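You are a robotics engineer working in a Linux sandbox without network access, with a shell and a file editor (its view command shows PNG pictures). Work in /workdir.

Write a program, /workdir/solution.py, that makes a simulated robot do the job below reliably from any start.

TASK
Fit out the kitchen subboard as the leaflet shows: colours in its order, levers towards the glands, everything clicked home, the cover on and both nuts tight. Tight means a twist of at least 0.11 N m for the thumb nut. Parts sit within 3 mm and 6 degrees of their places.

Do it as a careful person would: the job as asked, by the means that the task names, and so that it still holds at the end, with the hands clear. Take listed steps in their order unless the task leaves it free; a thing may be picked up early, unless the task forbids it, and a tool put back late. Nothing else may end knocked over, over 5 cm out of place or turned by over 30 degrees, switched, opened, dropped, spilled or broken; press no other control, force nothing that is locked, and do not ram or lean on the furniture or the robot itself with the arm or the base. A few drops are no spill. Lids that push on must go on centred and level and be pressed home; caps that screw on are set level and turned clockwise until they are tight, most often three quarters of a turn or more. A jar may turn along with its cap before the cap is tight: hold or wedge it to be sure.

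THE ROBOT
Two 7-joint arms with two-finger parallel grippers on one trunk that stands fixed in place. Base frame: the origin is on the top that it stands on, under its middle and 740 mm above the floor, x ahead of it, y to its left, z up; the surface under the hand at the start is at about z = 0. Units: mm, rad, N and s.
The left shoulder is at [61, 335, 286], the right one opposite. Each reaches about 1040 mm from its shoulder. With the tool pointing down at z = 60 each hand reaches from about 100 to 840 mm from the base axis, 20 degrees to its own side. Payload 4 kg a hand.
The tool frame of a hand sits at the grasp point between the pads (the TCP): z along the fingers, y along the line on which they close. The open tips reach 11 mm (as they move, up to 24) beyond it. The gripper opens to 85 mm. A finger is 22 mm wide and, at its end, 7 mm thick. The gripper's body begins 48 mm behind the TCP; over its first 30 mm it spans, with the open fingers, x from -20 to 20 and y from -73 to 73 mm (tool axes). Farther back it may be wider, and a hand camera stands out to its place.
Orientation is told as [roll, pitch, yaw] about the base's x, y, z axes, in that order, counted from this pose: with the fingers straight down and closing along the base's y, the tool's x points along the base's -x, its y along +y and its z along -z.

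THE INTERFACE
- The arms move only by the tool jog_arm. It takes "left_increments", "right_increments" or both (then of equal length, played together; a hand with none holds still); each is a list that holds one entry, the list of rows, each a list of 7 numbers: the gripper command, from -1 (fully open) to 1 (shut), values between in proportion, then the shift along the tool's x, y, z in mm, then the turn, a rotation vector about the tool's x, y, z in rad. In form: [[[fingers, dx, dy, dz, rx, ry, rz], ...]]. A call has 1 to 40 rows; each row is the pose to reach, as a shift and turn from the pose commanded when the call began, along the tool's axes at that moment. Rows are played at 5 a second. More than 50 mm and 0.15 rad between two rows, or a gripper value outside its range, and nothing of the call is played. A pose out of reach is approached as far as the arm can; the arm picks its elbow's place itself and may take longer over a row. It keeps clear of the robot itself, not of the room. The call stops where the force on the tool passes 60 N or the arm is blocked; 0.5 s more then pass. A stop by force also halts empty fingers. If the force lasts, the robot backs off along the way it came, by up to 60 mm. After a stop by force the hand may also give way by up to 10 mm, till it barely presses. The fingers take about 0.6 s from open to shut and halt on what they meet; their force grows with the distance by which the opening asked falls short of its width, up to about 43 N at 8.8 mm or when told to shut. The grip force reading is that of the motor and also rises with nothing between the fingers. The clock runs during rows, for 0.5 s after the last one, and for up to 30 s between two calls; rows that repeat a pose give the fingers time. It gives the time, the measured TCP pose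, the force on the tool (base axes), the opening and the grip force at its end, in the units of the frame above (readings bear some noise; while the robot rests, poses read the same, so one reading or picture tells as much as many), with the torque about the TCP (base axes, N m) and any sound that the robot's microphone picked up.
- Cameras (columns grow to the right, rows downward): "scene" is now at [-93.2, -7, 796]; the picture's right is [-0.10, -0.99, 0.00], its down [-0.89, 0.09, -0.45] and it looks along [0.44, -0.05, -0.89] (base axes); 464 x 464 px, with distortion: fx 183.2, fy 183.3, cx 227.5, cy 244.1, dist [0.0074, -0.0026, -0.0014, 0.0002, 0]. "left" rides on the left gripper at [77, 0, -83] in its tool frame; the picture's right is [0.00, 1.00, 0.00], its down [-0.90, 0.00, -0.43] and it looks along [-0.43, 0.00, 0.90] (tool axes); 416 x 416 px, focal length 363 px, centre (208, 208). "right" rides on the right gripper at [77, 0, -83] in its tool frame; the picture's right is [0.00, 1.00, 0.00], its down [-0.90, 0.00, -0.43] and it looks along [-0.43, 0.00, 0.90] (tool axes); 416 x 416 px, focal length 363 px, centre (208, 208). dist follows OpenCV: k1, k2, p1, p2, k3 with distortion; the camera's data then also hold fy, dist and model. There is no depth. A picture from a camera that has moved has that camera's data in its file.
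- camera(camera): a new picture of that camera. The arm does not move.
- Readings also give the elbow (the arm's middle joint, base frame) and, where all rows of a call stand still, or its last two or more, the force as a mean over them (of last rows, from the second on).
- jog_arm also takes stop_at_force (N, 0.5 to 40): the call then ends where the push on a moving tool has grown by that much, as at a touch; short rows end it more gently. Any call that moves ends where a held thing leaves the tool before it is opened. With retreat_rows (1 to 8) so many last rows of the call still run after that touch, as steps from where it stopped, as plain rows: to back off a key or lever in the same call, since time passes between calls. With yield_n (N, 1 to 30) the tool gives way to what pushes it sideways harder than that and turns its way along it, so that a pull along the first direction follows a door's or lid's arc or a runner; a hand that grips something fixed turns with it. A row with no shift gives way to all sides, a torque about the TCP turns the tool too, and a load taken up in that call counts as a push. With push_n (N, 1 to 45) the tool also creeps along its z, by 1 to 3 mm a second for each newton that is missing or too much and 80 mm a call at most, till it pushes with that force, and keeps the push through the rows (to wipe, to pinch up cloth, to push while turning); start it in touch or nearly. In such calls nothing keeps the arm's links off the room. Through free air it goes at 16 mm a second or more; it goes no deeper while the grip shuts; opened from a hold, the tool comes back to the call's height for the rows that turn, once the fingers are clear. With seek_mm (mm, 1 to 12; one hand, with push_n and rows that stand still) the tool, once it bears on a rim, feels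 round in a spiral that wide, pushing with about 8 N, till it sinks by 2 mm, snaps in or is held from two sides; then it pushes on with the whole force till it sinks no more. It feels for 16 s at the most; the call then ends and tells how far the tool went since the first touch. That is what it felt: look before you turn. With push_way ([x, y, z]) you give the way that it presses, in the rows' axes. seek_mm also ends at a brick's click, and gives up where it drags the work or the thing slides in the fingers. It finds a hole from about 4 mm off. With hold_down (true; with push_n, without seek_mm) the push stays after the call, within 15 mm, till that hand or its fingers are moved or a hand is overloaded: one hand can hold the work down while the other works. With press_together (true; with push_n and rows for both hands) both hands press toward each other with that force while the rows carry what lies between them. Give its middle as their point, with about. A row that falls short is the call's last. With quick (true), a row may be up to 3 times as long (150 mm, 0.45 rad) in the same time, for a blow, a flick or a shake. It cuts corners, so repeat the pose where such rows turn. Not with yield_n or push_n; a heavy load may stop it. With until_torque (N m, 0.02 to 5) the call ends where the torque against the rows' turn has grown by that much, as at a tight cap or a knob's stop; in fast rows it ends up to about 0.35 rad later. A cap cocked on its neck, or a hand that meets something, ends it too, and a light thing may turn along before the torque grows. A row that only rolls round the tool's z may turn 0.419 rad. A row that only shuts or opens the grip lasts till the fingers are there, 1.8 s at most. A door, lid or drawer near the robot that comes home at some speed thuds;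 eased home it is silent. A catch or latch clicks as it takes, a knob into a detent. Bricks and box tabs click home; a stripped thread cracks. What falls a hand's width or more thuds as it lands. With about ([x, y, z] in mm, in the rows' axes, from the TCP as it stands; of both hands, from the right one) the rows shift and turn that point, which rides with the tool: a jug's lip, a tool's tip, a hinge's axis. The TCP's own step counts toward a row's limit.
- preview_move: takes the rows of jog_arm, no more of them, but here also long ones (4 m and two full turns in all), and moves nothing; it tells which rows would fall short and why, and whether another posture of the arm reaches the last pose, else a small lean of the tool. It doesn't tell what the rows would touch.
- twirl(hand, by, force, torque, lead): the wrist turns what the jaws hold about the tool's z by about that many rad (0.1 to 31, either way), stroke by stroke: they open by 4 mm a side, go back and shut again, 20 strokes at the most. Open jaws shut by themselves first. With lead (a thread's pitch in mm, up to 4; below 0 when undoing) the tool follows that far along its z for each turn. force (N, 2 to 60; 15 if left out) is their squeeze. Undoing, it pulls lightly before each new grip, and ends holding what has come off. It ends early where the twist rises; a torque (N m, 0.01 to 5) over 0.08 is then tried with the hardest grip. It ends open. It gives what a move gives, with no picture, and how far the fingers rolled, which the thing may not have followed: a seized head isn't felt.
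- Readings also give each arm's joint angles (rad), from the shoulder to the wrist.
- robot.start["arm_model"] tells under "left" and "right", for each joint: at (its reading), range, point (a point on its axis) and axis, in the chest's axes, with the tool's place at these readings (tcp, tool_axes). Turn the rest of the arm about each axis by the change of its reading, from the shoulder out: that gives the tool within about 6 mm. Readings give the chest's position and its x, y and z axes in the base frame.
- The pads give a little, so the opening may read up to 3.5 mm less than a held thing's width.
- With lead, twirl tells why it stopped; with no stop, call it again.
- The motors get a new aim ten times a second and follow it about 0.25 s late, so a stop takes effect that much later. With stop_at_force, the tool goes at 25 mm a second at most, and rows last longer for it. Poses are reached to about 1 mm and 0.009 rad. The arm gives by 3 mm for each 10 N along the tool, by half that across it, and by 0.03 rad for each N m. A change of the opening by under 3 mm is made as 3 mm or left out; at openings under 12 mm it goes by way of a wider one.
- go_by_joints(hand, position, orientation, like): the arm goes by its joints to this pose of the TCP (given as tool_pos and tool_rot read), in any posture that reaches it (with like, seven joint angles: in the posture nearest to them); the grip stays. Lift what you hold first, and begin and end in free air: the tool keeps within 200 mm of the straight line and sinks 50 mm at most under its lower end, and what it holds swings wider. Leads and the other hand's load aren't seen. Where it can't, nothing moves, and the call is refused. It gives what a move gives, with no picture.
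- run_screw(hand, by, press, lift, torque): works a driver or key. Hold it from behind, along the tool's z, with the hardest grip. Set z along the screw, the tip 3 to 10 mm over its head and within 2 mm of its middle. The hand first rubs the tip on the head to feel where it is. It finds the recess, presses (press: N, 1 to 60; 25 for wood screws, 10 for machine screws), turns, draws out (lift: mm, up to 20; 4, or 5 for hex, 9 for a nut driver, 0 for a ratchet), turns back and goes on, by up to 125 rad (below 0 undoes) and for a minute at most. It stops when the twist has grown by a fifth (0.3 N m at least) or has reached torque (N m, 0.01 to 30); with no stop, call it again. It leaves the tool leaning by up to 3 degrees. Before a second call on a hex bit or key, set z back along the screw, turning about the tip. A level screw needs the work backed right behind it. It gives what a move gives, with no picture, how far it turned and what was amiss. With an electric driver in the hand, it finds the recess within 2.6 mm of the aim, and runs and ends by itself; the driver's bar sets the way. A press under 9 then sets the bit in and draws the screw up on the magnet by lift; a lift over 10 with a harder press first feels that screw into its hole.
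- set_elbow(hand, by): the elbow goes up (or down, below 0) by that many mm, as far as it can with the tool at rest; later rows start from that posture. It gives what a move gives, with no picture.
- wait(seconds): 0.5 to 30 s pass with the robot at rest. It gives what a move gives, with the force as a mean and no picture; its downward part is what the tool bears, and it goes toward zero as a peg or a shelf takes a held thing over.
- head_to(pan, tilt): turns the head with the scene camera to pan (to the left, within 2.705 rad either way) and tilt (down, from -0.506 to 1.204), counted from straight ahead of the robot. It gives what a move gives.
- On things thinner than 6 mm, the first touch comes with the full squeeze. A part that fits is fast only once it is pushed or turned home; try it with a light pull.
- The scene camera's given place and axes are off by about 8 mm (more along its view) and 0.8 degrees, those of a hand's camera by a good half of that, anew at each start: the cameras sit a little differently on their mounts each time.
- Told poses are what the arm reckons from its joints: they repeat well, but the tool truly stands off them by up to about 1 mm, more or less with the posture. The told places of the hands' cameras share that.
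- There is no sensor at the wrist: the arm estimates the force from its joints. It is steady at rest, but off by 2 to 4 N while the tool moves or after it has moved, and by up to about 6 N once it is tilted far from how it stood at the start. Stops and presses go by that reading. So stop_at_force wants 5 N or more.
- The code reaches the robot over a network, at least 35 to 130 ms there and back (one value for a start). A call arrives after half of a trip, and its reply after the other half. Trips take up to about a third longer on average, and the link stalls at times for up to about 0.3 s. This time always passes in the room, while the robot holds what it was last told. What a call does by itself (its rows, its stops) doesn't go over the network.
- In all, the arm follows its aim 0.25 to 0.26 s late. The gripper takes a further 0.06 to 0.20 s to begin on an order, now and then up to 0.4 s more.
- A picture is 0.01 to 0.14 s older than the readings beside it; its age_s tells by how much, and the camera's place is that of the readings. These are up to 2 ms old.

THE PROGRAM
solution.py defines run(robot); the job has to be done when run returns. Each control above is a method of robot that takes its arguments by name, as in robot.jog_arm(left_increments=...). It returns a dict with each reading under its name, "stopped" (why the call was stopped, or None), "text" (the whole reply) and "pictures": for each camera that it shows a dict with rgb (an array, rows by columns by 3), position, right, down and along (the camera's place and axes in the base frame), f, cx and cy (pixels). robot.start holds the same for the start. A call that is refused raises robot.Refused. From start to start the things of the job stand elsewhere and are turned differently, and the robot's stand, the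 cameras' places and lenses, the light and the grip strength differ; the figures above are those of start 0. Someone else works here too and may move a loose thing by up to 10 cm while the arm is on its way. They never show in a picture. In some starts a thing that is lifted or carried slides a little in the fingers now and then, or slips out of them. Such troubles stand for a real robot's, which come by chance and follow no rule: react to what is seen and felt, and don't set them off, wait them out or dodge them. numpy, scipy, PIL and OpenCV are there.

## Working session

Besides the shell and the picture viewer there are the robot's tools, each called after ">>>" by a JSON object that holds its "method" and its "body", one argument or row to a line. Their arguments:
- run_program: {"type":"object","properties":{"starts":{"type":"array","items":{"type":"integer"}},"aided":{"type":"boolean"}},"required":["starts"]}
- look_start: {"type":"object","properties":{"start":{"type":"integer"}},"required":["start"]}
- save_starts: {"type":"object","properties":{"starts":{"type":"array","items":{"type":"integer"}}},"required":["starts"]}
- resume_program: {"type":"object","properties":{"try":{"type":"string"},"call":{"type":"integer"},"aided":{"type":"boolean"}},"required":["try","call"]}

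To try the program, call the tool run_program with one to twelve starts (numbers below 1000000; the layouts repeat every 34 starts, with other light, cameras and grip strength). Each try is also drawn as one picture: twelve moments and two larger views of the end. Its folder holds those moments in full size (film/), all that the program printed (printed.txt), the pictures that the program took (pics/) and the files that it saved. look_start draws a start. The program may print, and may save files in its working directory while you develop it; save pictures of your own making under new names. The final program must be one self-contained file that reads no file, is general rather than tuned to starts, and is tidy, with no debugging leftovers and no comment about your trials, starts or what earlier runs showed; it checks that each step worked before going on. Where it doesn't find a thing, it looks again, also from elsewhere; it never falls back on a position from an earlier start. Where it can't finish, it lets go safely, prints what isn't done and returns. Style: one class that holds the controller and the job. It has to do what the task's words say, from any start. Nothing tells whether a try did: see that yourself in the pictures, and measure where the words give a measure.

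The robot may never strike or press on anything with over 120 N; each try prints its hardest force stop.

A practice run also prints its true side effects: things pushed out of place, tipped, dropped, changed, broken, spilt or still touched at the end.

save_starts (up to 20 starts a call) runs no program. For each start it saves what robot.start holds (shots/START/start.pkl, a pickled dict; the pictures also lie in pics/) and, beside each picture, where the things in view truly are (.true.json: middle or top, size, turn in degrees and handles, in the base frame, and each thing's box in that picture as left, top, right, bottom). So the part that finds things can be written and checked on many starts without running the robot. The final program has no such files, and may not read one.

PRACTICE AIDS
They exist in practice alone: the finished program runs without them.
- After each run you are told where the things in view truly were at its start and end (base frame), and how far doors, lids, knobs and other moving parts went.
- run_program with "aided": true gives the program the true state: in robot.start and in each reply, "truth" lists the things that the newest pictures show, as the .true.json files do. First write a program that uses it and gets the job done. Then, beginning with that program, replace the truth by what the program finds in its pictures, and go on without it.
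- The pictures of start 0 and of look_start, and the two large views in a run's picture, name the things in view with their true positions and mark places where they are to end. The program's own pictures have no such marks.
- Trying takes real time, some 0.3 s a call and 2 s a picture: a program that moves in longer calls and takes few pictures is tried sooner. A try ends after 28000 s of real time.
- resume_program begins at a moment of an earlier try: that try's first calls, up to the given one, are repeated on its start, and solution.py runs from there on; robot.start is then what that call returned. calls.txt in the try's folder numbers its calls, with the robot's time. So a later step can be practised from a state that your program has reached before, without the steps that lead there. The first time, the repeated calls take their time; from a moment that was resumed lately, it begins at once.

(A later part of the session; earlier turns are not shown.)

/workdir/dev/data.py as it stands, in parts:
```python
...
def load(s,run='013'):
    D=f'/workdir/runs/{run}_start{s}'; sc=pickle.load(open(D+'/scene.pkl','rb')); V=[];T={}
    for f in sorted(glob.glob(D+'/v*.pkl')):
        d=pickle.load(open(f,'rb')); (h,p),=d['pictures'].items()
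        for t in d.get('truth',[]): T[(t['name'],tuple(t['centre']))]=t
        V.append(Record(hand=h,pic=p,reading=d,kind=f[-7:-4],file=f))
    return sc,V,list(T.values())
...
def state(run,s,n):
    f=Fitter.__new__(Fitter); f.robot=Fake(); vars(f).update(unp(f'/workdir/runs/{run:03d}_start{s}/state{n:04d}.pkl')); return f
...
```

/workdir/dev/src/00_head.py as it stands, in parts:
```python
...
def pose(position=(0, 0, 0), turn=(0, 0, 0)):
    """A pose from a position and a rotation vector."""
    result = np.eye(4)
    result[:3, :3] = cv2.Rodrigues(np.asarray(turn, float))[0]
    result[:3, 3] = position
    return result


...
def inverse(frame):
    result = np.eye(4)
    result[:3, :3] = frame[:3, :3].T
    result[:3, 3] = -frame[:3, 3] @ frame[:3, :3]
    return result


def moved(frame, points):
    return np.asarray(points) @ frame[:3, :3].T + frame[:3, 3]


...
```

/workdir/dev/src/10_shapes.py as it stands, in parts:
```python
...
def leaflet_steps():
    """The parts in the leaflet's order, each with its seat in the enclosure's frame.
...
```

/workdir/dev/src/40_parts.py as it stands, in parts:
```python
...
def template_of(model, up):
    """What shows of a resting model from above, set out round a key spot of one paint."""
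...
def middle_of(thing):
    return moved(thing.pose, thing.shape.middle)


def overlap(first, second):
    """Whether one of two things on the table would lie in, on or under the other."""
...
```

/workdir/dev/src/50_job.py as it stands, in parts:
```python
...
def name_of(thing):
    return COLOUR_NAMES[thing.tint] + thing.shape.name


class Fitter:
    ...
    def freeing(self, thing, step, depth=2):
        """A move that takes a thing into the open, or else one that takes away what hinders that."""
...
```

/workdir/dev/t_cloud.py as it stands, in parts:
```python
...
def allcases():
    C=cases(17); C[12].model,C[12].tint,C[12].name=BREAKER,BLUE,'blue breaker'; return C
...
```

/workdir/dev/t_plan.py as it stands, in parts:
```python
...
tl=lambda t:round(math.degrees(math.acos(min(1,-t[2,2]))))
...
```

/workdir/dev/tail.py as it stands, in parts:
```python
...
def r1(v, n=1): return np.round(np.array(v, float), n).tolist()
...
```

```bash
cd /workdir; sed -n 331,760p dev/src/50_job.py
```

```text
                          size=arm.lens.size, robot=NO_ROBOT)
            cells.append(self.covered(view, joined([world] + own)))
        return Record(arm=arm, tools=tools, angles=angles, cells=np.array(cells, np.float32))

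    def take_stock(self, views, doubted=None):
        """Brings the map of loose things up to date with the last of some views.

        A thing that isn't found again stays, unless the bare table shows in its place or it lies where a
        doubted one did.
        """
        view, fixed = views[-1], self.body([])
        prepare(view, self.enclosure.pose)
        expected, kept = [], []
        for thing in self.loose:
            weak = doubted is not None and overlap(thing, doubted) or is_gone(view, thing, fixed)
            if weak or in_sight(view, moved(thing.pose, thing.shape.outline), fixed).mean() > 0.7:
                expected.append((thing, weak))
            else:
                kept.append(thing)
        found = sightings(views, self.body(kept), self.on_free_table, [thing for thing, _ in expected])
        for thing, weak in expected:
            again = [other for other in found if overlap(other, thing)]
            for other in again:
                if other.shape is thing.shape:
                    other.tint, other.inspected = other.tint or thing.tint, thing.inspected
                    other.score = max(other.score, thing.score)
            if not again and weak:
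                self.last_seen.append(middle_of(thing))
            elif not again:
                kept.append(thing)
        self.loose = kept + found

    def candidates(self, step):
        """The loose things that may serve for a step, the surest first."""
        things = [thing for thing in self.loose if thing.shape is step.shape and thing.tint == step.tint]
        return sorted(things, key=lambda thing: -thing.score)

    def missing(self, steps):
        """Those of some steps for which no part is known."""
        names = [name_of(step) for step in steps]
        known = [name_of(thing) for thing in self.loose if thing.inspected or thing.score > 0.42]
        return [step for k, step in enumerate(steps) if known.count(names[k]) < names[:k + 1].count(names[k])]

    def explore(self, steps, most_views, views=()):
        """Looks round till the parts for some steps are known, first where things went missing."""
        views = list(views)
        distances = np.linalg.norm(self.cells - self.enclosure.pose[:3, 3], axis=1)
        chances = 0.1 + np.exp(-(distances / 600) ** 4)
        for place in self.last_seen:
            chances += 40 * np.exp(-(np.linalg.norm((self.cells - place)[:, :2], axis=1) / 110) ** 2)
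        for view in views:
            chances[self.covered(view, self.body([]))] *= 0.25
        appeal = [np.ones(len(outlook.tools)) for outlook in self.outlooks]
        for _ in range(most_views):
            if not (missing := self.missing(steps)):
                break
            if unsure := [thing for thing in self.loose for step in missing if not thing.inspected and
                          thing.shape is step.shape and (thing.tint is None if step.tint != thing.tint else thing.score <= 0.42)]:
                self.inspect(unsure[0])
                continue
            merits = [weights * (outlook.cells @ chances) / self.seconds_to(outlook.arm, outlook.angles)
                      for outlook, weights in zip(self.outlooks, appeal)]
            side = int(np.argmax([merit.max() for merit in merits]))
            outlook, tool = self.outlooks[side], self.outlooks[side].tools[merits[side].argmax()]
            appeal[side] *= 1 - np.exp(-((outlook.tools - tool)[:, :3] ** 2 @ (2, 2, 2, 1e-4)).sum(1))
            if view := self.look_from(outlook.arm, tool):
                views.append(view)
                self.take_stock(views)
                chances[self.covered(view, self.body([]))] *= 0.25
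        self.last_seen = []

    def close_views(self, middle, loose, arms, count, distances=(220, 290, 380)):
        """Arms and tool poses for looking at a point past some things, each from another side."""
        world = self.body(loose)
        choices = [(arm, tool) for arm in arms
                   for tool in self.viewpoints(arm, [middle], distances, (-0.2, 0.1, 0.3, 0.5, 0.7), 10)]
        cameras = np.array([tool @ arm.mount for arm, tool in choices]).reshape(-1, 4, 4)
        ranges, rays = np.linalg.norm(cameras[:, :3, 3] - middle, axis=1), cameras[:, :3, 2]
        costs = np.array([self.seconds_to(arm, postures(arm.hand, tool[None])[0])[0] for arm, tool in choices])
        costs += ranges / 6 + 60 * rays[:, 2] + 200 * (cast(world, cameras[:, :3, 3], rays, 6)[0] < ranges - 20)
        for _ in choices[:count]:
            best = costs.argmin()
            costs += 50 * np.exp(-(np.linalg.norm(rays - rays[best], axis=1) / 0.35) ** 2)
            yield choices[best]

    def inspect(self, thing):
        """Makes sure what a thing is and how it lies."""
        choices = self.close_views(middle_of(thing), self.others(thing), self.arms, 2)
        views = [view for choice in choices if (view := self.look_from(*choice))]
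        for count in range(len(views)):
            self.take_stock(views[:count + 1], thing if count == len(views) - 1 else None)
        for other in self.loose:
            other.inspected |= other is thing or overlap(other, thing)

    def measure(self, arm):
        """Finds how a hand holds its load; after the first time, by how it looked then. Returns the view."""
        view, held = self.picture(arm), arm.held
        fingers = placed(view.tool, hand_model(round(held.width)).fingers)
        world, frame = joined([grown(fingers, 0.7), self.body(self.loose)]), view.tool @ held.pose
        close = Record(**vars(view) | {"robot": NO_ROBOT})
        if held.looks:
            frame = found_in_fingers(close, held.looks, frame, world)
        else:
            frame = fitted([close], held.shape, frame, (1.5, 1, 0.6), HELD_FAST, world, view.tool[:3, [2, 0, 1]])
            held.looks = photographed(close, held.shape, frame, world)
        held.pose = inverse(view.tool) @ frame
        return view

    def enclosure_in(self, view, things):
        """The enclosure's pose as a close view shows it, which cancels the arm's own small errors."""
        bodies = [placed(thing.pose, thing.shape.body) for thing in self.seated + things]
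        world = grown(joined(bodies), 1.5)
        return fitted([view], ENCLOSURE, self.enclosure.pose, (1.5, 1, 0.6), NEARLY_KNOWN, world)

    # ---- planning

    def efforts(self, arm, frames, grasps, tilt_cost):
        """The cost of each grasp of a thing at each of some poses, which all have the same side up."""
        tilts = tilts_over_table(frames[0], grasps)
        usable = np.nonzero(np.isfinite(tilts))[0]
        result = np.full((len(frames), len(tilts)), np.inf)
        if len(usable):
            tools = (frames[:, None] @ grasps.poses[usable]).reshape(-1, 4, 4)
            ease = postures(arm.hand, tools)[1]
            costs = np.where(ease > 0, 8 * np.exp(-abs(ease) / 15), np.inf)
            for tool in arm.setbacks:
                costs += 20 * np.exp(-((tools - tool)[:, :3] ** 2 @ (10, 10, 10, 1e-4)).sum(1))
            result[:, usable] = costs.reshape(len(frames), -1) + tilt_cost * tilts[usable] ** 2
        return result

    def transfer(self, scene, model, thing, arms, grasps, goals, goal_costs, step=None):
        """The best move that takes a thing, or what is in hand already, to one of some poses."""
        options = []
        for number, arm in enumerate(arms):
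            taking = grasps.costs + (self.efforts(arm, thing.pose[None], grasps, 14)[0] if thing else 0)
            usable = np.nonzero(np.isfinite(taking))[0]
            putting = self.efforts(arm, goals, some_of(grasps, usable), 40 if step else 14)
            totals = taking[usable] + goal_costs[:, None] + putting + 2 * arm.parked
            goal, index = np.nonzero(np.isfinite(totals))
            options += zip(totals[goal, index].tolist(), [number] * len(goal), goal.tolist(), usable[index].tolist())

        @lru_cache(None)
        def way(number, goal, index):
            frame, seating = (thing.pose, None) if goal is None else (goals[goal], step)
            return access(arms[number].hand, scene, model, frame, grasps.poses[index], grasps.widths[index], seating)

        @lru_cache(None)
        def cramped(goal, index):
            frame = thing.pose if goal is None else goals[goal]
            return is_cramped(scene, frame @ grasps.poses[index], grasps.widths[index])

        moves = []
        for cost, number, goal, index in sorted(options):
            if len(moves) > 7 or moves and cost > moves[0].cost or way.cache_info().misses > 3000:
                break
            if thing and cramped(None, index) or cramped(goal, index):
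                continue
            take = way(number, None, index) if thing else None
            if (take or not thing) and (put := way(number, goal, index)):
                moves.append(Record(arm=arms[number], thing=thing, grasp=grasps.poses[index], take=take, put=put,
                                    width=grasps.widths[index], step=step,
                                    cost=cost + put.cost + (take.cost if take else 0)))
                moves.sort(key=lambda move: move.cost)
        return moves[0] if moves else None

    def seating(self, step, thing, arms):
        """The best move that takes a thing straight to a step's seat."""
        grasps = GRASPS[step.shape.name]
        usable = tilts_over_table(step.seat, grasps) < (0.06 if step.shape is NUT else MOST_SEATING_TILT)
        if step.shape is NUT:
            usable &= np.linalg.norm(grasps.poses[:, :2, 3], axis=1) < 1.5
        seats = self.enclosure.pose @ step.seat @ np.array(step.shape.symmetries)
        scene = self.scene(self.others(thing) if thing else [])
        return self.transfer(scene, step.shape, thing, arms, some_of(grasps, usable), seats, np.zeros(len(seats)), step)

    def open_spots(self, model, thing, scene):
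        """Places on the table with room for a thing, and costs for those that are tight or awkward."""
        spots = moved(self.enclosure.pose, grid(np.arange(-500, 501, 40), np.arange(-340, 261, 40), [RELEASE_HEIGHT]))
        world = joined([scene.bare, self.tall_things()])
        room = np.min([gaps(world, spots + height * Z, 300) for height in (0, 25, 90)], 0) - model.radius
        spans = np.linalg.norm((spots[:, None] - list(SHOULDERS.values()))[..., :2], axis=2)
        costs = 20 * np.exp(-abs(room) / 25) + (((spans - 460) / 110) ** 2).sum(1) + np.maximum(240 - spots[:, 0], 0) / 6
        if thing:
            costs += 15 * np.exp(-(np.linalg.norm(spots - middle_of(thing), axis=1) / 100) ** 2)
        return spots[room > 8], costs[room > 8]

    def onward_grasps(self, step, rest):
        """By which arms and grasps a part goes on from a resting pose: to its seat, or upright."""
        if rest[2, 2] > 0.9:
            moves = [self.seating(step, None, [arm]) for arm in self.arms]
            return [(move.arm, only(move.grasp, move.width, move.cost)) for move in moves if move]
        grasps = GRASPS[step.shape.name]
        costs = grasps.costs + 14 * sum(tilts_over_table(frame, grasps) ** 2 for frame in (rest, pose(RELEASE_HEIGHT * Z)))
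        return [(arm, some_of(grasps, [costs.argmin()])) for arm in self.arms if np.isfinite(costs.min())]

    def staging(self, model, thing, arms, grasps, step=None, loose=None):
        """The best move that sets a thing down in the open: upright if it can, and handy for a step."""
        scene = self.scene(self.others(thing) if loose is None else loose)
        spots, spot_costs = self.open_spots(model, thing, scene)
        for up in model.ups if len(spots) else ():
            rests = [turned(Z, k * math.tau / 12) @ resting(model, up) for k in range(12)]
            frames = np.array([pose(spot) @ rest for spot in spots for rest in rests])
            lying, costs = pose(-RELEASE_HEIGHT * Z) @ frames, np.repeat(spot_costs, len(rests))
            onward = self.onward_grasps(step, rests[0]) if step else []
            options = [grasp.costs[0] + self.efforts(arm, lying, grasp, 14)[:, 0] for arm, grasp in onward]
            costs += np.min(options + [np.full(len(frames), 90)], 0)
            order = np.argsort(costs)
            handy = (k for k in order[:500] if not onward or any(
                np.isfinite(option[k]) and access(arm.hand, scene, model, lying[k], grasp.poses[0], grasp.widths[0])
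                for (arm, grasp), option in zip(onward, options)))
            turns = np.array(model.symmetries[::max(model.folds // 2, 1)])[:1 if up[2] else 2]
            for some in list(itertools.islice(handy, 80)), order[:1600:11]:
                goals = (frames[some, None] @ turns).reshape(-1, 4, 4)
                if len(goals) and (move := self.transfer(scene, model, thing, arms, grasps, goals,
                                                         np.repeat(costs[some], len(turns)))):
                    return move
        return None

    def freeing(self, thing, step, depth=2):
        """A move that takes a thing into the open, or else one that takes away what hinders that."""
        model, grasps = thing.shape, GRASPS[thing.shape.name]
        if move := self.staging(model, thing, self.arms, grasps, step):
            return move
        if depth and (move := self.staging(model, thing, self.arms, grasps, loose=[])):
            for other in self.others(thing):
                if not access(move.arm.hand, self.scene([other]), model, thing.pose, move.grasp, move.width):
                    if clearing := self.freeing(other, None, depth - 1):
                        return clearing
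        return None

    def plan(self, step):
        """The next move for a step: to the seat if there is one, else one that prepares for that."""
        things = self.candidates(step)[:sum(name_of(other) == name_of(step) for other in self.steps)]
        require(things, f"no {name_of(step)} was found")
        if moves := [move for thing in things if (move := self.seating(step, thing, self.arms))]:
            return min(moves, key=lambda move: move.cost)
        for thing in things:
            if move := self.freeing(thing, step):
                return move
        self.inspect(things[0])
        raise RuntimeError(f"no way to take hold of the {name_of(step)} was found")

    # ---- handling

    def pick(self, move):
        """Looks closely at a thing, takes hold of it and lifts it."""
        arm, known = move.arm, move.thing
        hover = outlook = move.take.empty[-1]
        ray = middle_of(known) - (hover @ arm.mount)[:3, 3]
        if ray[2] > -0.7 * np.linalg.norm(ray) or ray @ (hover @ arm.mount)[:3, 2] < 0.92 * np.linalg.norm(ray):
            _, outlook = next(self.close_views(middle_of(known), self.others(known), [arm], 1), (arm, hover))
        self.set_opening(arm, WIDEST_OPENING)
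        self.travel(arm, outlook)
        self.take_stock([self.picture(arm)], known)
        matches = [(apart(thing.pose @ turn, known.pose), thing, thing.pose @ turn)
                   for thing in self.candidates(known) for turn in known.shape.symmetries]
        matches = [(angle, thing, frame) for (distance, angle), thing, frame in matches if distance < 20 and angle < 0.3]
        require(matches, f"the {name_of(known)} wasn't where it had been")
        _, thing, frame = min(matches, key=lambda match: match[0])
        take = access(arm.hand, self.scene(self.others(thing), 0.7), thing.shape, frame, move.grasp, move.width)
        require(take, f"the {name_of(thing)} couldn't be taken as planned")
        if outlook is not hover:
            self.travel(arm, take.empty[-1])
        self.set_opening(arm, take.opening)
        arm.exit = take.empty
        self.creep(arm, take.empty[::-1])
        error = inverse(take.tool) @ self.tool(arm.hand)
        self.set_opening(arm, 0)
        if not -4.5 < self.reading[arm.hand + "_gripper_width"] - move.width < 2.5:
            self.set_opening(arm, take.opening)
            arm.setbacks.append(take.tool)
            raise RuntimeError(f"the fingers missed the {name_of(thing)}")
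        grasp = move.grasp @ pose(error[:3, 3] * (1, 0, 1), turn_of(error) * Y)
        arm.held = Record(shape=thing.shape, tint=thing.tint, width=move.width, pose=inverse(grasp), looks=None)
        self.loose = self.others(thing)
        arm.exit = take.loaded
        self.measure(arm)
        self.withdraw(arm)

    def release(self, arm, put):
        """Lets go of a thing and takes the hand away."""
        arm.held, arm.exit = None, put.empty
        self.set_opening(arm, put.opening)
        self.withdraw(arm)

    def lower(self, arm, frame, beyond):
        """Lowers a load towards a pose till it touches. Returns how far over that pose it then is."""
        self.follow(arm, [pose(-beyond * Z) @ frame @ inverse(arm.held.pose)], stop_at_force=7)
        return self.height_over(arm, frame)

    def height_over(self, arm, frame):
        return (self.tool(arm.hand) @ arm.held.pose - frame)[2, 3]

    def put_down(self, move):
        """Sets what a hand holds down on the table."""
        arm, held, frame = move.arm, move.arm.held, move.put.frame
        self.travel(arm, move.put.loaded[-1])
        self.measure(arm)
        scene, grasp = self.scene(self.loose, 1), inverse(held.pose)
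        ways = (access(arm.hand, scene, held.shape, pose(lift * Z) @ frame, grasp, held.width) for lift in (0, 1.5, 3))
        require(put := next(filter(None, ways), None), f"the {name_of(held)} has slid in the fingers")
        arm.exit = put.loaded
        self.creep(arm, put.loaded[::-1])
        if self.lower(arm, frame, 10) > 4:
            arm.setbacks.append(put.tool)
            raise RuntimeError("something is in the way on the table")
        template = max((item for item in TEMPLATES if item.model is held.shape),
                       key=lambda item: max(item.frame[2, :3] @ (frame @ turn)[2, :3] for turn in held.shape.symmetries))
        frame = max((frame @ turn for turn in held.shape.symmetries), key=lambda way: way[2, :3] @ template.frame[2, :3])
        frame = pose(-RELEASE_HEIGHT * Z) @ frame
        self.loose.append(Record(shape=held.shape, tint=held.tint, pose=frame, template=template, score=1.0,
                                 inspected=True))
        self.release(arm, put)

    def line_up(self, arm, step, frame):
        """Measures a load and the enclosure from where the hand is. Returns the access to the seat."""
        view, held = self.measure(arm), arm.held
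        enclosure = self.enclosure_in(view, [Record(shape=held.shape, pose=view.tool @ held.pose)])
        put = access(arm.hand, self.scene(self.loose, 1), held.shape, frame, inverse(held.pose), held.width, step)
        require(put, f"the {name_of(held)} has slid in the fingers")
        return put, enclosure @ inverse(self.enclosure.pose) @ frame

    def enter(self, move, offset):
        """Lines a load up just over its seat, some way off it, and lowers it. Returns the seat if it went in."""
        arm, step = move.arm, move.step
        put, seat = self.line_up(arm, step, move.put.frame)
        shift = self.enclosure.pose[:3, :3] @ (min(step.aside, 0.4) + offset[0], offset[1], step.entry)
        arm.exit = [pose(step.entry * Z) @ put.tool] + put.loaded[1:]
        self.settle(arm, pose(shift) @ seat)
        if self.lower(arm, pose(shift * (1, 1, 0)) @ seat, 2) > step.early + 1.5:
            self.press(arm, 14, 2)
        if self.height_over(arm, seat) < step.early + 1.5:
            return put, seat
        self.follow(arm, [pose((step.entry - self.height_over(arm, seat)) * Z) @ arm.aim])
        return None

    def insert(self, move):
        """Takes what a hand holds to its seat and home."""
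        arm, step, held = move.arm, move.step, move.arm.held
        self.travel(arm, move.put.loaded[-1])
        put, seat = self.line_up(arm, step, move.put.frame)
        arm.exit = put.loaded[1:]
        entry = pose(step.aside * self.enclosure.pose[:3, 0] + step.entry * Z) @ seat @ inverse(held.pose)
        self.creep(arm, [pose((arm.aim - entry)[2, 3] * Z) @ entry, entry])
        tries = (self.enter(move, offset) for offset in ((0, 0), (0, 0), (1.2, 0), (-1.2, 0), (0, 1), (0, -1)))
        put, seat = next(filter(None, tries), (None, None))
        require(put, f"the {name_of(step)} didn't go in")
        if step.shape is NUT:
            self.tighten(arm, seat)
        else:
            heard = self.press(arm, step.force, 4)
            require(heard or self.height_over(arm, seat) < 1.5, f"the {name_of(step)} didn't go home")
        self.release(arm, put)
        self.verify(arm, Record(shape=step.shape, tint=step.tint, pose=move.put.frame))
        self.steps.pop(0)

    def verify(self, arm, part):
        self.set_opening(arm, WIDEST_OPENING)
        self.picture(arm)
        self.seated.append(part)

    def tighten(self, arm, seat):
        """Turns a nut that sits on its stud down, till a further try finds it tight."""
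        held, arm.held = arm.held, None
        for _ in range(9):
            reply = self.call("twirl", hand=arm.hand, by=31, force=15, torque=0.3, lead=1.0)
            arm.aim, arm.opening = self.tool(arm.hand), self.reading[arm.hand + "_gripper_width"]
            if reply["stopped"] and reply["fingers rolled"] < 1:
                break

    def recover(self):
        """Gets the hands back up and empty after an attempt has failed."""
        for arm, _ in itertools.product(self.arms, range(4)):
            try:
                self.withdraw(arm)
                if held := arm.held:
                    move = self.staging(held.shape, None, [arm], only(inverse(held.pose), held.width), self.steps[0])
                    require(move, "no room to set a part down was found")
                    self.put_down(move)
            except RuntimeError:
                continue

    # ---- the job

    def attempt(self, step):
        """Makes one move for a step."""
        if self.last_seen:
            self.explore(self.steps, 8)
        self.explore([step], 40)
        move = self.plan(step)
        self.pick(move)
        if move.step:
            self.insert(move)
        else:
            self.put_down(move)

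    def fit(self, step):
        """Works at a step till it is done."""
        for _ in range(14):
            try:
                self.attempt(step)
            except RuntimeError as trouble:
                self.note(trouble)
                self.recover()
            if not self.steps or self.steps[0] is not step:
                return
        raise RuntimeError(f"the {name_of(step)} couldn't be fitted")

    def note(self, trouble):
        print(f"Trying again: {trouble}.")

    def run(self):
        try:
            self.survey()
            while self.steps:
                self.fit(self.steps[0])
            for arm in self.arms:
                self.park(arm)
        except RuntimeError as trouble:
            print(f"Stopped: {trouble}. Not done: {', '.join(map(name_of, self.steps))}.")


def run(robot):
    Fitter(robot).run()
```

```bash
cd /workdir; cat dev/tail.py; cat dev/t_cloud.py | head -60; cat dev/drops.py dev/t_stray.py dev/t_stray2.py; cat dev/data.py; cat dev/t_plan.py; cat dev/sum.sh dev/at.sh
```

```text
import pickle, time, traceback, os
STATICS = [ENCLOSURE, LEAFLET, *KINDS, *TEMPLATES]
class Pk(pickle.Pickler):
    def persistent_id(self, o):
        if isinstance(o, Record):
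            for k, s in enumerate(STATICS):
                if o is s: return k
class Un(pickle.Unpickler):
    def persistent_load(self, k): return STATICS[k]
def r1(v, n=1): return np.round(np.array(v, float), n).tolist()
def told(t):
    m = middle_of(t); return f"{name_of(t)}@{r1(m)} yaw{math.degrees(math.atan2(t.pose[1,0],t.pose[0,0])):.0f} up{r1(t.pose[2,:3],0)} s{getattr(t,'score',0):.2f}"
class Dbg(Fitter):
    n = 0; shots = 0; trouble = 0
    def say(self, *a):
        with open('log.txt', 'a') as f: print(*a, file=f)
    def call(self, control, **a):
        try: r = super().call(control, **a)
        except self.robot.Refused as e:
            self.say('   REFUSED', control, str(e)[:300]); raise
        self.n += 1
        h = a.get('hand') or ('left' if 'left_increments' in a else 'right' if 'right_increments' in a else None)
        if h:
            o = {k: (r1(v) if isinstance(v, list) else v) for k, v in a.items() if 'incr' not in k and k not in ('hand', 'like', 'orientation', 'position', 'push_way')}
            if 'like' in a: o['dq'] = round(float(abs(np.array(a['like']) - r[h + '_joint angles']).max()), 2)
            rows = a.get(h + '_increments', [[]])[0]
            self.say(f"   {self.n} t{r['clock']:.0f} {h[0]} {control[:3]}", f"{len(rows)}r {r1(rows[-1][1:4])}" if rows else '', o or '', '->', r1(r[h + '_tool_pos']), 'F', r1(r[h + '_wrist_force'], 0), 'w', r[h + '_gripper_width'],
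                     *[f"{k}={r[k]}" for k in ('stopped', 'heard', 'fingers rolled') if r.get(k)])
            if control == 'twirl': self.say('     ', r['text'][-200:].replace('\n', ' | '))
            if 'seek_mm' in a: self.say('     ', r['text'][:300].replace('\n', ' | '))
        return r
    def picture(self, arm):
        v = super().picture(arm)
        d = {k: x for k, x in self.reading.items() if k not in ('text', 'arm_model')}
        d['mount'] = arm.mount; d['held'] = arm.held; d['loose'] = self.loose; d['seated'] = self.seated; d['enc'] = self.enclosure; d['leaf'] = self.leaflet
        with open(f'v{self.n:04d}.pkl', 'wb') as f: Pk(f).dump(d)
        self.say(f'   {self.n} picture', arm.hand); self.shots += 1
        return v
    def checkpoint(self):
        with open(f'state{self.n:04d}.pkl', 'wb') as f: Pk(f).dump({k: v for k, v in vars(self).items() if k not in ('robot', 't0')})
    def survey(self):
        if self.cells is None:
            super().survey()
            self.say('SURVEY', self.reading['clock'], 'pictures', self.shots, 'cpu', round(time.process_time()), 'enc', r1(self.enclosure.pose[:3, 3]), 'missing', [name_of(s) for s in self.missing(self.steps)])
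            for t in self.loose: self.say('  ', told(t))
    def attempt(self, step):
        self.checkpoint()
        self.say(f'ATTEMPT call {self.n} step {20 - len(self.steps)} {name_of(step)} t{self.reading["clock"]:.0f} cpu {time.process_time():.0f}')
        if UNTIL and 20 - len(self.steps) > UNTIL: raise KeyboardInterrupt
        super().attempt(step)
    def pick(self, m):
        tl = lambda t: round(math.degrees(math.acos(min(1, -t[2, 2]))))
        self.say(' PICK', m.arm.hand, told(m.thing), f'w{m.width} tilt {tl(m.take.tool)}>{tl(m.put.tool)} cost {m.cost:.0f} open {m.take.opening}', 'SEAT' if m.step else f'to {r1(m.put.frame[:3,3],0)}')
        super().pick(m)
    def explore(self, steps, most, views=()):
        super().explore(steps, most if views else min(most, 12), views)
    def take_stock(self, views, doubted=None):
        before = list(self.loose); super().take_stock(views, doubted)
        if self.cells is not None and len(views) == 1:
            for t in self.loose:
                near = [o for o in before if o.shape is t.shape and math.dist(middle_of(o), middle_of(t)) < 15]
                if not near: self.say('    new', told(t))
                elif near[0] is doubted: self.say('    again', told(t), 'shift', r1(middle_of(t) - middle_of(near[0])))
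            for o in before:
                if not any(o.shape is t.shape and math.dist(middle_of(o), middle_of(t)) < 15 for t in self.loose): self.say('    lost', told(o))
    def measure(self, arm):
        before = arm.held.pose; v = super().measure(arm); h = arm.held
        d = h.pose @ inverse(before)
        fr = v.tool @ h.pose; m = moved(fr, h.shape.middle)
        for t in self.reading.get('truth') or []:
            if math.dist(t['centre'], m) < 12: self.say('    truth-est (tool)', r1((np.array(t['centre']) - m) @ v.tool[:3, :3]), 'tilt', t['tilt'], 'est', round(math.degrees(math.acos(min(1, abs(fr[2, 2])))), 1))
        self.say('    measure shift', r1(moved(h.pose, h.shape.middle) - moved(before, h.shape.middle), 2), 'turn', r1(np.degrees(turn_of(d))), 'support', round(support(matched_edges(v, h.shape, v.tool @ h.pose, 2)), 2))
        return v
    def enclosure_in(self, view, things):
        e = super().enclosure_in(view, things); d = inverse(self.enclosure.pose) @ e
        self.say('    enclosure', r1(d[:3, 3], 2), r1(np.degrees(turn_of(d)), 2)); return e
    def height_over(self, arm, frame):
        h = super().height_over(arm, frame); d = inverse(frame) @ self.tool(arm.hand) @ arm.held.pose
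        self.say('    over', r1(d[:3, 3], 2), r1(np.degrees(turn_of(d)))); return h
    def settle(self, arm, frame):
        self.goal = frame; super().settle(arm, frame); self.goal = None
    def follow(self, arm, poses, **o):
        g = getattr(self, 'goal', None)
        if g is not None and arm.held: d = inverse(g) @ self.tool(arm.hand) @ arm.held.pose; self.say('    settle', r1(d[:3, 3]), r1(np.degrees(turn_of(d))))
        return super().follow(arm, poses, **o)
    def note(self, trouble):
        self.say('TROUBLE', trouble); self.trouble += 1
        self.here = getattr(self, 'here', []) + [len(self.steps)]
        if self.here.count(len(self.steps)) > 3: raise KeyboardInterrupt
class Drops(Dbg):
    def drop(self, step, rng, over_seat):
        things = self.candidates(step)
        if not things: return
        move = (over_seat and self.seating(step, things[0], self.arms)) or self.freeing(things[0], step)
        if not move: return
        self.pick(move); arm = move.arm; held = arm.held
        for k in range(40):
            if move.step and k == 0: goal = pose(np.r_[rng.uniform(-25, 25, 2), rng.uniform(-30, 0) if step.shape in (BAR, GLAND) else 0]) @ move.put.loaded[-1]
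            else:
                goal = turned(Z, rng.uniform(-1, 1)) @ arm.aim; goal[:2, 3] = moved(self.enclosure.pose, (rng.uniform(-110, 110), rng.uniform(-70, 70), 0))[:2]
            if reachable(arm.hand, [goal]) and gaps(self.tall_things(), moved(goal, hand_model(85).sparse)).min() > 25: break
        hover = goal.copy(); hover[2, 3] = max(hover[2, 3], move.put.loaded[-1][2, 3] if move.step else 0)
        self.travel(arm, hover); self.follow(arm, [goal])
        place = moved(arm.aim @ held.pose, held.shape.middle); arm.held = None
        self.set_opening(arm, min(85, held.width + 12)); self.follow(arm, [pose(20 * Z) @ arm.aim])
        self.say('DROP', self.n, name_of(step).replace(' ', '_'), *r1(place))
        mid = (place + self.enclosure.pose[:3, 3]) / 2; mid[2] = 75 if self.seated else 35
        for choice in self.close_views(mid, self.loose, self.arms, 5, (280, 350)): self.look_from(*choice)
        self.say('DROPPED', self.n); self.checkpoint()
    def run(self):
        self.survey(); S = list(self.steps)
        s = int(os.getcwd().split('start')[-1]) if 'start' in os.getcwd() else int(abs(self.robot.start['left_tool_pos'][0]) * 10)
        rng = np.random.default_rng(s); self.say('MODE', os.getcwd(), s)
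        plan = {0: ([], [0, 2, 16, 18, 8]), 1: ([], [1, 2, 16, 18, 6]), 2: (S[6:9], [0, 2, 16, 9]), 3: (S[6:12], [1, 16, 12]), 4: (S[6:16], [16, 2]), 5: (S[17:18], [18, 19]), 6: (S[8:11], [17])}[s % 7]
        if s % 7 == 6: S[8].seat, S[9].seat, S[10].seat = S[8].seat @ pose(-72 * X), S[9].seat @ pose(-72 * X), S[10].seat @ pose(-72 * X)
        self.steps = list(plan[0])
        while self.steps: self.fit(self.steps[0])
        for k in plan[1]:
            self.steps = [S[k]]
            try: self.drop(S[k], rng, True)
            except RuntimeError as e: self.say('TROUBLE', e); self.recover()
def run(robot):
    t = time.time()
    if RESUME:
        f = Dbg.__new__(Dbg); f.robot = robot
        vars(f).update(Un(open(RESUME, 'rb')).load()); f.reading.update(robot.start)
        exec(PATCH)
    else: f = (Drops if PATCH == 'drops' else Dbg)(robot)
    try: f.run()
    except KeyboardInterrupt: pass
    except Exception: f.say(traceback.format_exc()); print(traceback.format_exc()[-500:])
    f.checkpoint()
    print('left', len(f.steps), 'troubles', f.trouble, 'calls', f.n, 'pictures', f.shots, 'real', round(time.time() - t), 'cpu', round(time.process_time()))
from drops import *
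def setup(c):
    V=[vload(c.run,c.s,n) for n in c.ns]; f=of_view(V[0])
    for w in V: prepare(w,f.enclosure.pose)
    return V,f,joined([f.body(f.loose),TABLE_TOP])
def allcases():
    C=cases(17); C[12].model,C[12].tint,C[12].name=BREAKER,BLUE,'blue breaker'; return C
if __name__=='__main__':
    C=allcases(); ims=[]
    for k in map(int,sys.argv[1:]):
        c=C[k]; V,f,world=setup(c); t0=time.time()
        P,S=edge_cloud(V,f.enclosure.pose[:3,3],world); g=gaps(world,P.reshape(-1,3),10).reshape(S.shape)
        im=np.dstack([np.clip(S,0,1)*200]*3).astype('uint8')
        im[(S>.35)&(g>3)]=(0,120,255); im[(S>.5)&(g>3)]=(255,0,0); print(k,((S>.5)&(g>3)).sum(),'%.1fs'%(time.time()-t0))
        im=np.ascontiguousarray(im[::-1,::-1]); cv2.putText(im,f'{k} {c.name}',(4,16),0,.55,(255,0,255),2); ims.append(im)
    save(tiles(ims,4))
from data import *
import re
def cases(run):
    out=[]
    for D in sorted(glob.glob(f'/workdir/runs/{run:03d}_start*'),key=lambda d:int(d.split('start')[1])):
        s=int(D.split('start')[1]); L=open(D+'/log.txt').read()
        for m,e in zip(re.finditer(r'^DROP (\d+) (\S+) (\S+) (\S+) (\S+)',L,re.M),re.finditer(r'^DROPPED (\d+)',L,re.M)):
            n0,n1=int(m[1]),int(e[1]); ns=[n for n in vlist(run,s) if n0<n<=n1]; name=m[2].replace('_',' ')
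            model,tint=[(k,t) for k in KINDS for t in k.tints if COLOUR_NAMES[t]+k.name==name][0]
            place=np.array([float(m[k]) for k in (3,4,5)]); T=[]
            for n in ns:
                d=unp(D+f'/v{n:04d}.pkl'); T+=[t for t in d['truth'] if NAMES.get(t['name'])==(model,tint)]
            known=[middle_of(t) for t in d['loose']+d['seated'] if t.shape is model and t.tint==tint]
            T=[t for t in T if all(math.dist(t['centre'],k)>6 for k in known)]
            t=min(T,key=lambda t:math.dist(t['centre'][:2],place[:2])) if T else None
            out.append(Record(run=run,s=s,ns=ns,model=model,tint=tint,name=name,place=place,truth=t,enc=d['enc'].pose))
    return out
if __name__=='__main__':
    C=cases(17); ims=[]
    for k,c in enumerate(C):
        t=c.truth; print(k,c.s,c.name,len(c.ns),t and (r1(moved(inverse(c.enc),t['centre']),0),t['tilt'],t['foot_top_z'],'moved',round(math.dist(t['centre'][:2],c.place[:2]))))
        w=vload(17,c.s,c.ns[0]); im=crop(w,[],t['centre'] if t else c.place*(1,1,.2),75 if c.model.radius<70 else 200,260).copy(); cv2.putText(im,f'{k} {c.name}',(4,16),0,.55,(255,0,0),2); ims.append(im)
    save(tiles(ims,6))
from t_cloud import *
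C=allcases()
for k in map(int,sys.argv[1:]):
    c=C[k]; V,f,world=setup(c); t0=time.time()
    G=stray_guesses(V,(f.enclosure.pose[:3,3]+c.place)/2,c.model,c.tint,world)
    pickle.dump(G[:3000],open(f'/tmp/g{k}.pk','wb')); E=inverse(c.enc)
    P=np.array([moved(E@g,c.model.middle) for _,g in G]); out=[];seen=[]
    for i,p in enumerate(P[:3000]):
        if all(math.dist(p,q)>20 for q in seen): seen.append(p); out.append(f'#{i} {G[i][0]:.2f} {np.int32(p).tolist()}')
    print(k,c.name,len(G),'%.0fs'%(time.time()-t0),'truth',c.truth and np.int32(moved(E,c.truth['centre'])).tolist(),*out[:4],flush=True)
from t_cloud import *
C=allcases()
for k in map(int,sys.argv[1:]):
    c=C[k]; V,f,world=setup(c); t0=time.time(); G=pickle.load(open(f'/tmp/g{k}.pk','rb')); E=inverse(c.enc)
    T=stray_in(V,G,c.model,world); seen=[]; out=[]
    for t in T:
        p=moved(E,middle_of(t))
        if all(math.dist(p,q)>20 for q in seen): seen.append(p); out.append(f'| {t.score:.2f} {r1(t.raw,2)} {np.int32(np.round(p)).tolist()} tilt{math.degrees(math.acos(t.pose[2,2])):.0f}')
    print(k,c.name,'%.0fs'%(time.time()-t0),c.truth and (np.int32(np.round(moved(E,c.truth['centre']))).tolist(),c.truth['tilt']),*out[:2],flush=True)
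    pickle.dump(T[0].pose,open(f'/tmp/p{k}.pk','wb'))
    save(crop(bestviews(V,middle_of(T[0]),1)[0],[(c.model,T[0].pose)],middle_of(T[0]),min(200,int(c.model.radius*1.3+25)),220),f'/tmp/s{k:02d}.png')
import pickle,glob,json,os,sys,time
for _f in sorted(glob.glob('/workdir/dev/src/*.py')): exec(compile(open(_f).read(),_f,'exec'),globals())
np.set_printoptions(precision=2,suppress=True,linewidth=170)
STARTS=(1,2,5,6,8,9,10,12,13,15,17,18)
def load(s,run='013'):
    D=f'/workdir/runs/{run}_start{s}'; sc=pickle.load(open(D+'/scene.pkl','rb')); V=[];T={}
    for f in sorted(glob.glob(D+'/v*.pkl')):
        d=pickle.load(open(f,'rb')); (h,p),=d['pictures'].items()
        for t in d.get('truth',[]): T[(t['name'],tuple(t['centre']))]=t
        V.append(Record(hand=h,pic=p,reading=d,kind=f[-7:-4],file=f))
    return sc,V,list(T.values())
def save(im,f='/tmp/a.png'): cv2.imwrite(f,np.ascontiguousarray(im[...,::-1]))
def tiles(ims,cols):
    ims=list(ims)
    while len(ims)%cols: ims.append(ims[0]*0)
    return np.vstack([np.hstack(ims[k:k+cols]) for k in range(0,len(ims),cols)])
def tool_of(r,h):
    tool=pose(r[h+'_tool_pos']);tool[:3,:3]=Rotation.from_euler('xyz',r[h+'_tool_rot']).as_matrix();return tool@TOOL_DOWN
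def mk(v,mount=None,bias=np.zeros(3)):
    w=view_of(v.pic); w.tool=pose(bias)@tool_of(v.reading,v.hand); w.hand=v.hand; w.file=v.file
    w.mount=inverse(w.tool)@w.camera if mount is None else mount
    w.camera=w.tool@w.mount; w.colours=np.float32(w.rgb)@OPPONENTS.T
    bodies=[TRUNK]
    for h in SHOULDERS:
        t=tool_of(v.reading,h); hm=hand_model(round(min(85,v.reading[h+'_gripper_width'])))
        el=np.array(v.reading[h+'_elbow']); wr=t[:3,3]-HAND_LENGTH*t[:3,2]
        bodies+=[beam(SHOULDERS[h],el,55),beam(el,wr,50),placed(t,hm.fingers if h==v.hand else hm.body)]
    w.robot=depth_map(w,joined(bodies),3)
    return w
def drawn(view,items,S=2,world=None):
    im=cv2.resize((255*(view.rgb/255.)**.8).astype('uint8'),None,fx=S,fy=S,interpolation=cv2.INTER_CUBIC)
    for m,f,*c in items:
        for p in (shown_edges(view,m,f,world).pixels+.5)*S-.5: cv2.circle(im,(int(p[0]*16),int(p[1]*16)),12,c[0] if c else (255,0,255),-1,cv2.LINE_AA,4)
    return im
NAMES={'cable gland':(GLAND,None),'board cover':(COVER,None),'red main switch':(MODULE,RED),'black safety module':(MODULE,DARK),'green breaker':(BREAKER,GREEN),'blue breaker':(BREAKER,BLUE),'orange breaker':(BREAKER,ORANGE),'yellow breaker':(BREAKER,YELLOW),'end bracket':(BRACKET,None),'blue neutral bar':(BAR,BLUE),'green earth bar':(BAR,GREEN),'thumb nut':(NUT,None)}
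def scene(s):
    f='/tmp/scene%d.pk'%s
    if os.path.exists(f): return pickle.load(open(f,'rb'))
    sc,V,T=load(s); cal=pickle.load(open('/workdir/dev/cal.pk','rb'))[s]
    W=[mk(v,cal[v.hand][0]) for v in V]
    for w,v in zip(W,V): w.kind=v.kind
    r=(cal['left'][1],sc['leaf'],W,T); pickle.dump(r,open(f,'wb')); return r
BYNAME={m.name:m for m in KINDS}
def crop(w,items,c,half=40,S=400):
    p=np.clip(projected(w,np.array(c,float)).astype(int),half,415-half); k=S/(2*half)
    im=cv2.resize((255*(w.rgb/255.)**.7).astype('uint8')[p[1]-half:p[1]+half,p[0]-half:p[0]+half],(S,S),interpolation=cv2.INTER_CUBIC)
    for m,f in items:
        for q in (shown_edges(w,m,f).pixels+.5-(p-half))*k-.5: cv2.circle(im,(int(q[0]*16),int(q[1]*16)),14,(255,0,255),-1,cv2.LINE_AA,4)
    return im
def bestviews(W,c,n,world=None):
    c=np.array(c,float); return sorted([w for w in W if in_sight(w,c[None],world)[0] and within(w,projected(w,c),25)],key=lambda w:math.dist(w.camera[:3,3],c))[:n]
STATICS = [ENCLOSURE, LEAFLET, *KINDS, *TEMPLATES]
class Un(pickle.Unpickler):
    def persistent_load(self, k): return STATICS[k]
def unp(f): return Un(open(f,'rb')).load()
def vload(run,s,n):
    """view from a Dbg run; .d = the saved dict"""
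    d=unp(f'/workdir/runs/{run:03d}_start{s}/v{n:04d}.pkl'); (h,p),=d['pictures'].items()
    w=mk(Record(hand=h,pic=p,reading=d,file=n),d['mount']); w.d=d; return w
def vlist(run,s): return [int(f[-8:-4]) for f in sorted(glob.glob(f'/workdir/runs/{run:03d}_start{s}/v*.pkl'))]
class Fake:
    class Refused(Exception): pass
def state(run,s,n):
    f=Fitter.__new__(Fitter); f.robot=Fake(); vars(f).update(unp(f'/workdir/runs/{run:03d}_start{s}/state{n:04d}.pkl')); return f
def of_view(w):
    f=Fitter.__new__(Fitter); f.enclosure,f.leaflet,f.loose,f.seated,f.last_seen=w.d['enc'],w.d['leaf'],w.d['loose'],w.d['seated'],[]; return f
def r1(v, n=1): return np.round(np.array(v, float), n).tolist()
def told(t):
    m = middle_of(t); return f"{name_of(t)}@{r1(m)} yaw{math.degrees(math.atan2(t.pose[1,0],t.pose[0,0])):.0f} up{r1(t.pose[2,:3],0)} s{getattr(t,'score',0):.2f}"
from data import *
class Fake:
    class Refused(Exception): pass
def fitter(s):
    r=Fake(); r.start=pickle.load(open(f'/workdir/shots/{s}/start.pkl','rb')); f=Fitter(r)
    enc,leaf,A=pickle.load(open(f'/workdir/dev/layout{s}.pk','rb'))
    f.enclosure,f.leaflet=Record(shape=ENCLOSURE,pose=enc),Record(shape=LEAFLET,pose=leaf)
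    f.loose=[Record(shape=BYNAME[n],tint=t,pose=p,score=sc) for n,t,p,sc in A if sc>.35]
    return f
def goto(f,arm,tool):
    r=f.route(arm,tool); q=r[-1]; sh,el,wr,t=limbs(arm.chain,q); arm.aim=tool
    f.reading.update({arm.hand+'_joint angles':q,arm.hand+'_elbow':el,arm.hand+'_tool_pos':tool[:3,3],arm.hand+'_tool_rot':Rotation.from_matrix((tool@TOOL_DOWN)[:3,:3]).as_euler('xyz')}); arm.parked=False
    return len(r)-2
tl=lambda t:round(math.degrees(math.acos(min(1,-t[2,2]))))
if __name__=='__main__':
  for s in map(int,sys.argv[1:]):
    f=fitter(s); out=[]; t00=time.time()
    f.swing=lambda arm,tool:goto(f,arm,tool)
    for a in f.arms:
        try: goto(f,a,drawn_in(a.hand,*bearing_of(a.hand,a.aim),height=380))
        except RuntimeError: out.append('INIT')
    while f.steps and ''.join(out).count('FAIL')<6:
        st=f.steps[0]; out.append(' '+str(20-len(f.steps)))
        for k in range(6):
            t0=time.time()
            try:
                m=f.plan(st); a=m.arm
                a.opening=85; f.travel(a,m.take.empty[-1]); goto(f,a,m.take.loaded[-1]); a.held=Record(shape=m.thing.shape,width=m.width,pose=inverse(m.grasp)); f.travel(a,m.put.loaded[-1]); a.held=None; goto(f,a,m.put.empty[-1])
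            except RuntimeError as e:
                out.append(f'FAIL({str(e)[:12]})'); 
                for a in f.arms: a.held=None
                if 'no clear' in str(e): continue
                break
            if not(m.step and m.cost<23): out.append(f"[{a.hand[0]}{'' if name_of(m.thing)==name_of(st) else 'NB'} w{m.width} {tl(m.take.tool)}>{tl(m.put.tool)} c{m.cost:.0f}"+(f" {time.time()-t0:.0f}s" if time.time()-t0>4 else '')+"]")
            if m.step: f.loose=[t for t in f.loose if t is not m.thing]; break
            m.thing.pose=pose(-2*Z)@m.put.frame
        f.seated.append(Record(shape=st.shape,tint=st.tint,pose=f.enclosure.pose@st.seat)); f.steps.pop(0)
    print('start',s,round(time.time()-t00),''.join(out),flush=True)
#!/bin/bash
# sum.sh run [starts]
r=$(printf %03d $1); shift
for d in $(if [ $# -gt 0 ]; then for s in "$@"; do echo /workdir/runs/${r}_start$s; done; else ls -d /workdir/runs/${r}_start*; fi); do echo "== $d" | sed 's/.*runs.//'
awk '/^ATTEMPT/{c=$3; st=$5} /^ PICK/{p=$0} /^TROUBLE/{sub(/ PICK /,"",p); gsub(/\.0/,"",p); print c, "s" st, substr($0,9), "|", substr(p,1,120); p=""} /^Traceback/{t=1} t{print} /REFUSED/{print c, $0} /^SURVEY/{ if ($0 !~ /missing \[\]/ || $4>30) print }' $d/log.txt; done
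#!/bin/bash
# at.sh run start call [n attempts]
awk -v c=$3 -v n=${4:-1} '/^ATTEMPT/{ if (on) k++; if ($3==c && !on) {on=1}; if (on && k>=n) exit } on' /workdir/runs/$(printf %03d $1)_start$2/log.txt | sed -e 's/\.0\b//g' -e "s/{'stop_at_force': \([0-9]*\)}/saf\1/" -e "s/ {'dq': [0-9.]*}//" -e 's/stopped=stopped in row.*/STOP/' -e 's/, /,/g' -e 's/-0\([],]\)/0\1/g' -e 's/  */ /g' | cut -c1-${W:-150}
```

View /workdir/start0/pics/000_scene.png

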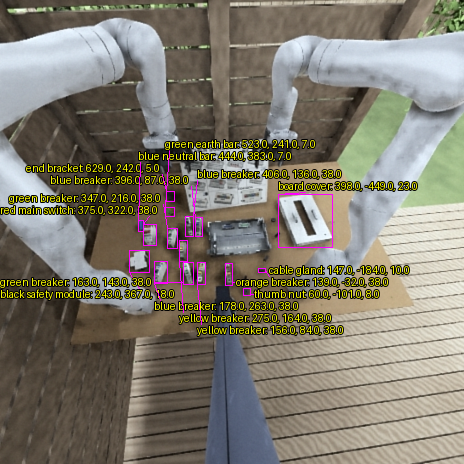

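```bash
cd /workdir/dev; export OMP_NUM_THREADS=1; ls /tmp/p*.pk | wc -l; mkdir -p keep; cp /tmp/p[0-9]*.pk keep/; cat ed.py; cat > t_free.py <<'E'
from t_cloud import *
from t_plan import tl
C=allcases()
def case(k):
    c=C[k]; f=state(c.run,c.s,c.ns[-1]); f.steps=leaflet_steps(); p=pickle.load(open(f'keep/p{k}.pk','rb'))
    t=Record(shape=c.model,tint=c.tint,pose=p,template=template_of(c.model,p[2,:3]),score=1,inspected=True,stray=True)
    f.loose=[o for o in f.loose if not overlap(o,t) or o.shape is not t.shape]+[t]
    return c,f,t
if __name__=='__main__':
  for k in map(int,sys.argv[1:]):
    c,f,t=case(k); t0=time.time(); m=f.freeing(t,None)
    print(k,c.name,np.int32(moved(inverse(c.enc),middle_of(t))),'up',r1(t.pose[2,:3]),'%.0fs'%(time.time()-t0),m and (name_of(m.thing),m.arm.hand,int(m.width),tl(m.take.tool),tl(m.put.tool),int(m.take.opening-m.width),round(m.cost),r1(m.put.frame[2,:3])),flush=True)
E
(python3 t_free.py 0 1 2 3 4 5 6 7 8 9 10 > /tmp/o1 2>&1 &  python3 t_free.py 11 12 13 14 15 16 17 18 19 20 > /tmp/o2 2>&1; wait); cat /tmp/o1 /tmp/o2
```

```text
21
def sub(f,a,b):
    f='/workdir/dev/src/'+f if '/' not in f else f
    s=open(f).read(); assert s.count(a)==1,(f,s.count(a),a); open(f,'w').write(s.replace(a,b))
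def body(f,start,end,new):
    f='/workdir/dev/src/'+f
    s=open(f).read(); assert s.count(start)==1,(s.count(start),start); i=s.index(start); j=s.index(end,i+1) if end else len(s); open(f,'w').write(s[:i]+new+s[j:])
0 blue bar [72 32 13] up [0.0, 0.0, 1.0] 1s ('blue bar', 'left', 56, 7, 8, 16, 116, [0.0, 0.0, 1.0])
1 gland [ 36 -44   8] up [-0.0, 1.0, -0.0] 0s ('gland', 'left', 28, 38, 52, 16, 155, [0.0, 0.0, 1.0])
2 end bracket [123 -49  16] up [-0.0, -0.0, 1.0] 6s ('end bracket', 'left', 52, 8, 7, 7, 132, [0.0, 0.0, 1.0])
3 thumb nut [-157 -146   11] up [1.0, -0.1, -0.0] 2s ('thumb nut', 'left', 25, 40, 52, 16, 144, [0.0, 0.0, 1.0])
4 green breaker [-108 -154    8] up [-1.0, 0.0, -0.0] 0s ('green breaker', 'left', 45, 30, 60, 16, 140, [0.0, 0.0, 1.0])
5 green bar [60  3 18] up [0.0, 1.0, 0.0] 0s ('green bar', 'right', 56, 36, 52, 16, 136, [0.0, 0.0, 1.0])
6 thumb nut [-151 -114   11] up [1.0, 0.0, -0.0] 1s ('thumb nut', 'right', 25, 28, 60, 16, 156, [-0.0, 0.0, -1.0])
7 red module [  7 -47  25] up [1.0, 0.1, -0.1] 0s ('red module', 'right', 45, 42, 52, 16, 149, [0.0, 0.0, 1.0])
8 end bracket [21 80 32] up [1.0, 0.2, 0.1] 1s ('end bracket', 'right', 34, 4, 15, 16, 108, [1.0, 0.0, 0.0])
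9 gland [ -12 -103   11] up [0.0, 0.1, -1.0] 1s None
10 cover [ 0  4 66] up [0.0, -0.0, 1.0] 1s ('cover', 'right', 10, 3, 0, 16, 129, [0.0, 0.0, 1.0])
11 green bar [ 71 -42  11] up [0.0, 1.0, 0.0] 1s ('green bar', 'left', 21, 8, 7, 7, 112, [-0.0, 1.0, 0.0])
12 blue breaker [ 41 -44  29] up [1.0, -0.2, -0.1] 0s ('blue breaker', 'left', 45, 46, 52, 16, 131, [0.0, 0.0, 1.0])
13 end bracket [-11 -50  21] up [0.0, 0.0, 1.0] 1s ('end bracket', 'right', 10, 0, 0, 16, 100, [0.0, 0.0, 1.0])
14 thumb nut [-92 -67  11] up [-0.0, 0.0, 1.0] 2s ('thumb nut', 'right', 25, 2, 0, 11, 132, [0.0, 0.0, 1.0])
15 blue bar [-78 131   6] up [0.0, 1.0, 0.0] 1s ('blue bar', 'left', 21, 3, 3, 7, 115, [-0.0, 1.0, 0.0])
16 gland [-66 -98   9] up [-0.0, 0.0, 1.0] 1s ('gland', 'left', 28, 0, 0, 16, 110, [0.0, 0.0, 1.0])
17 green breaker [-10 -68  50] up [0.1, 1.0, 0.1] 0s ('green breaker', 'right', 18, 32, 52, 16, 121, [0.0, 0.0, 1.0])
18 green bar [-76  54  28] up [1.0, -0.0, -0.1] 4s None
19 end bracket [-19  63  25] up [1.0, -0.0, -0.0] 3s ('end bracket', 'left', 52, 2, 3, 16, 108, [1.0, 0.0, 0.0])
20 blue breaker [  42 -133   20] up [0.9, -0.2, -0.3] 1s ('blue breaker', 'right', 49, 17, 8, 16, 119, [1.0, 0.0, 0.0])
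```

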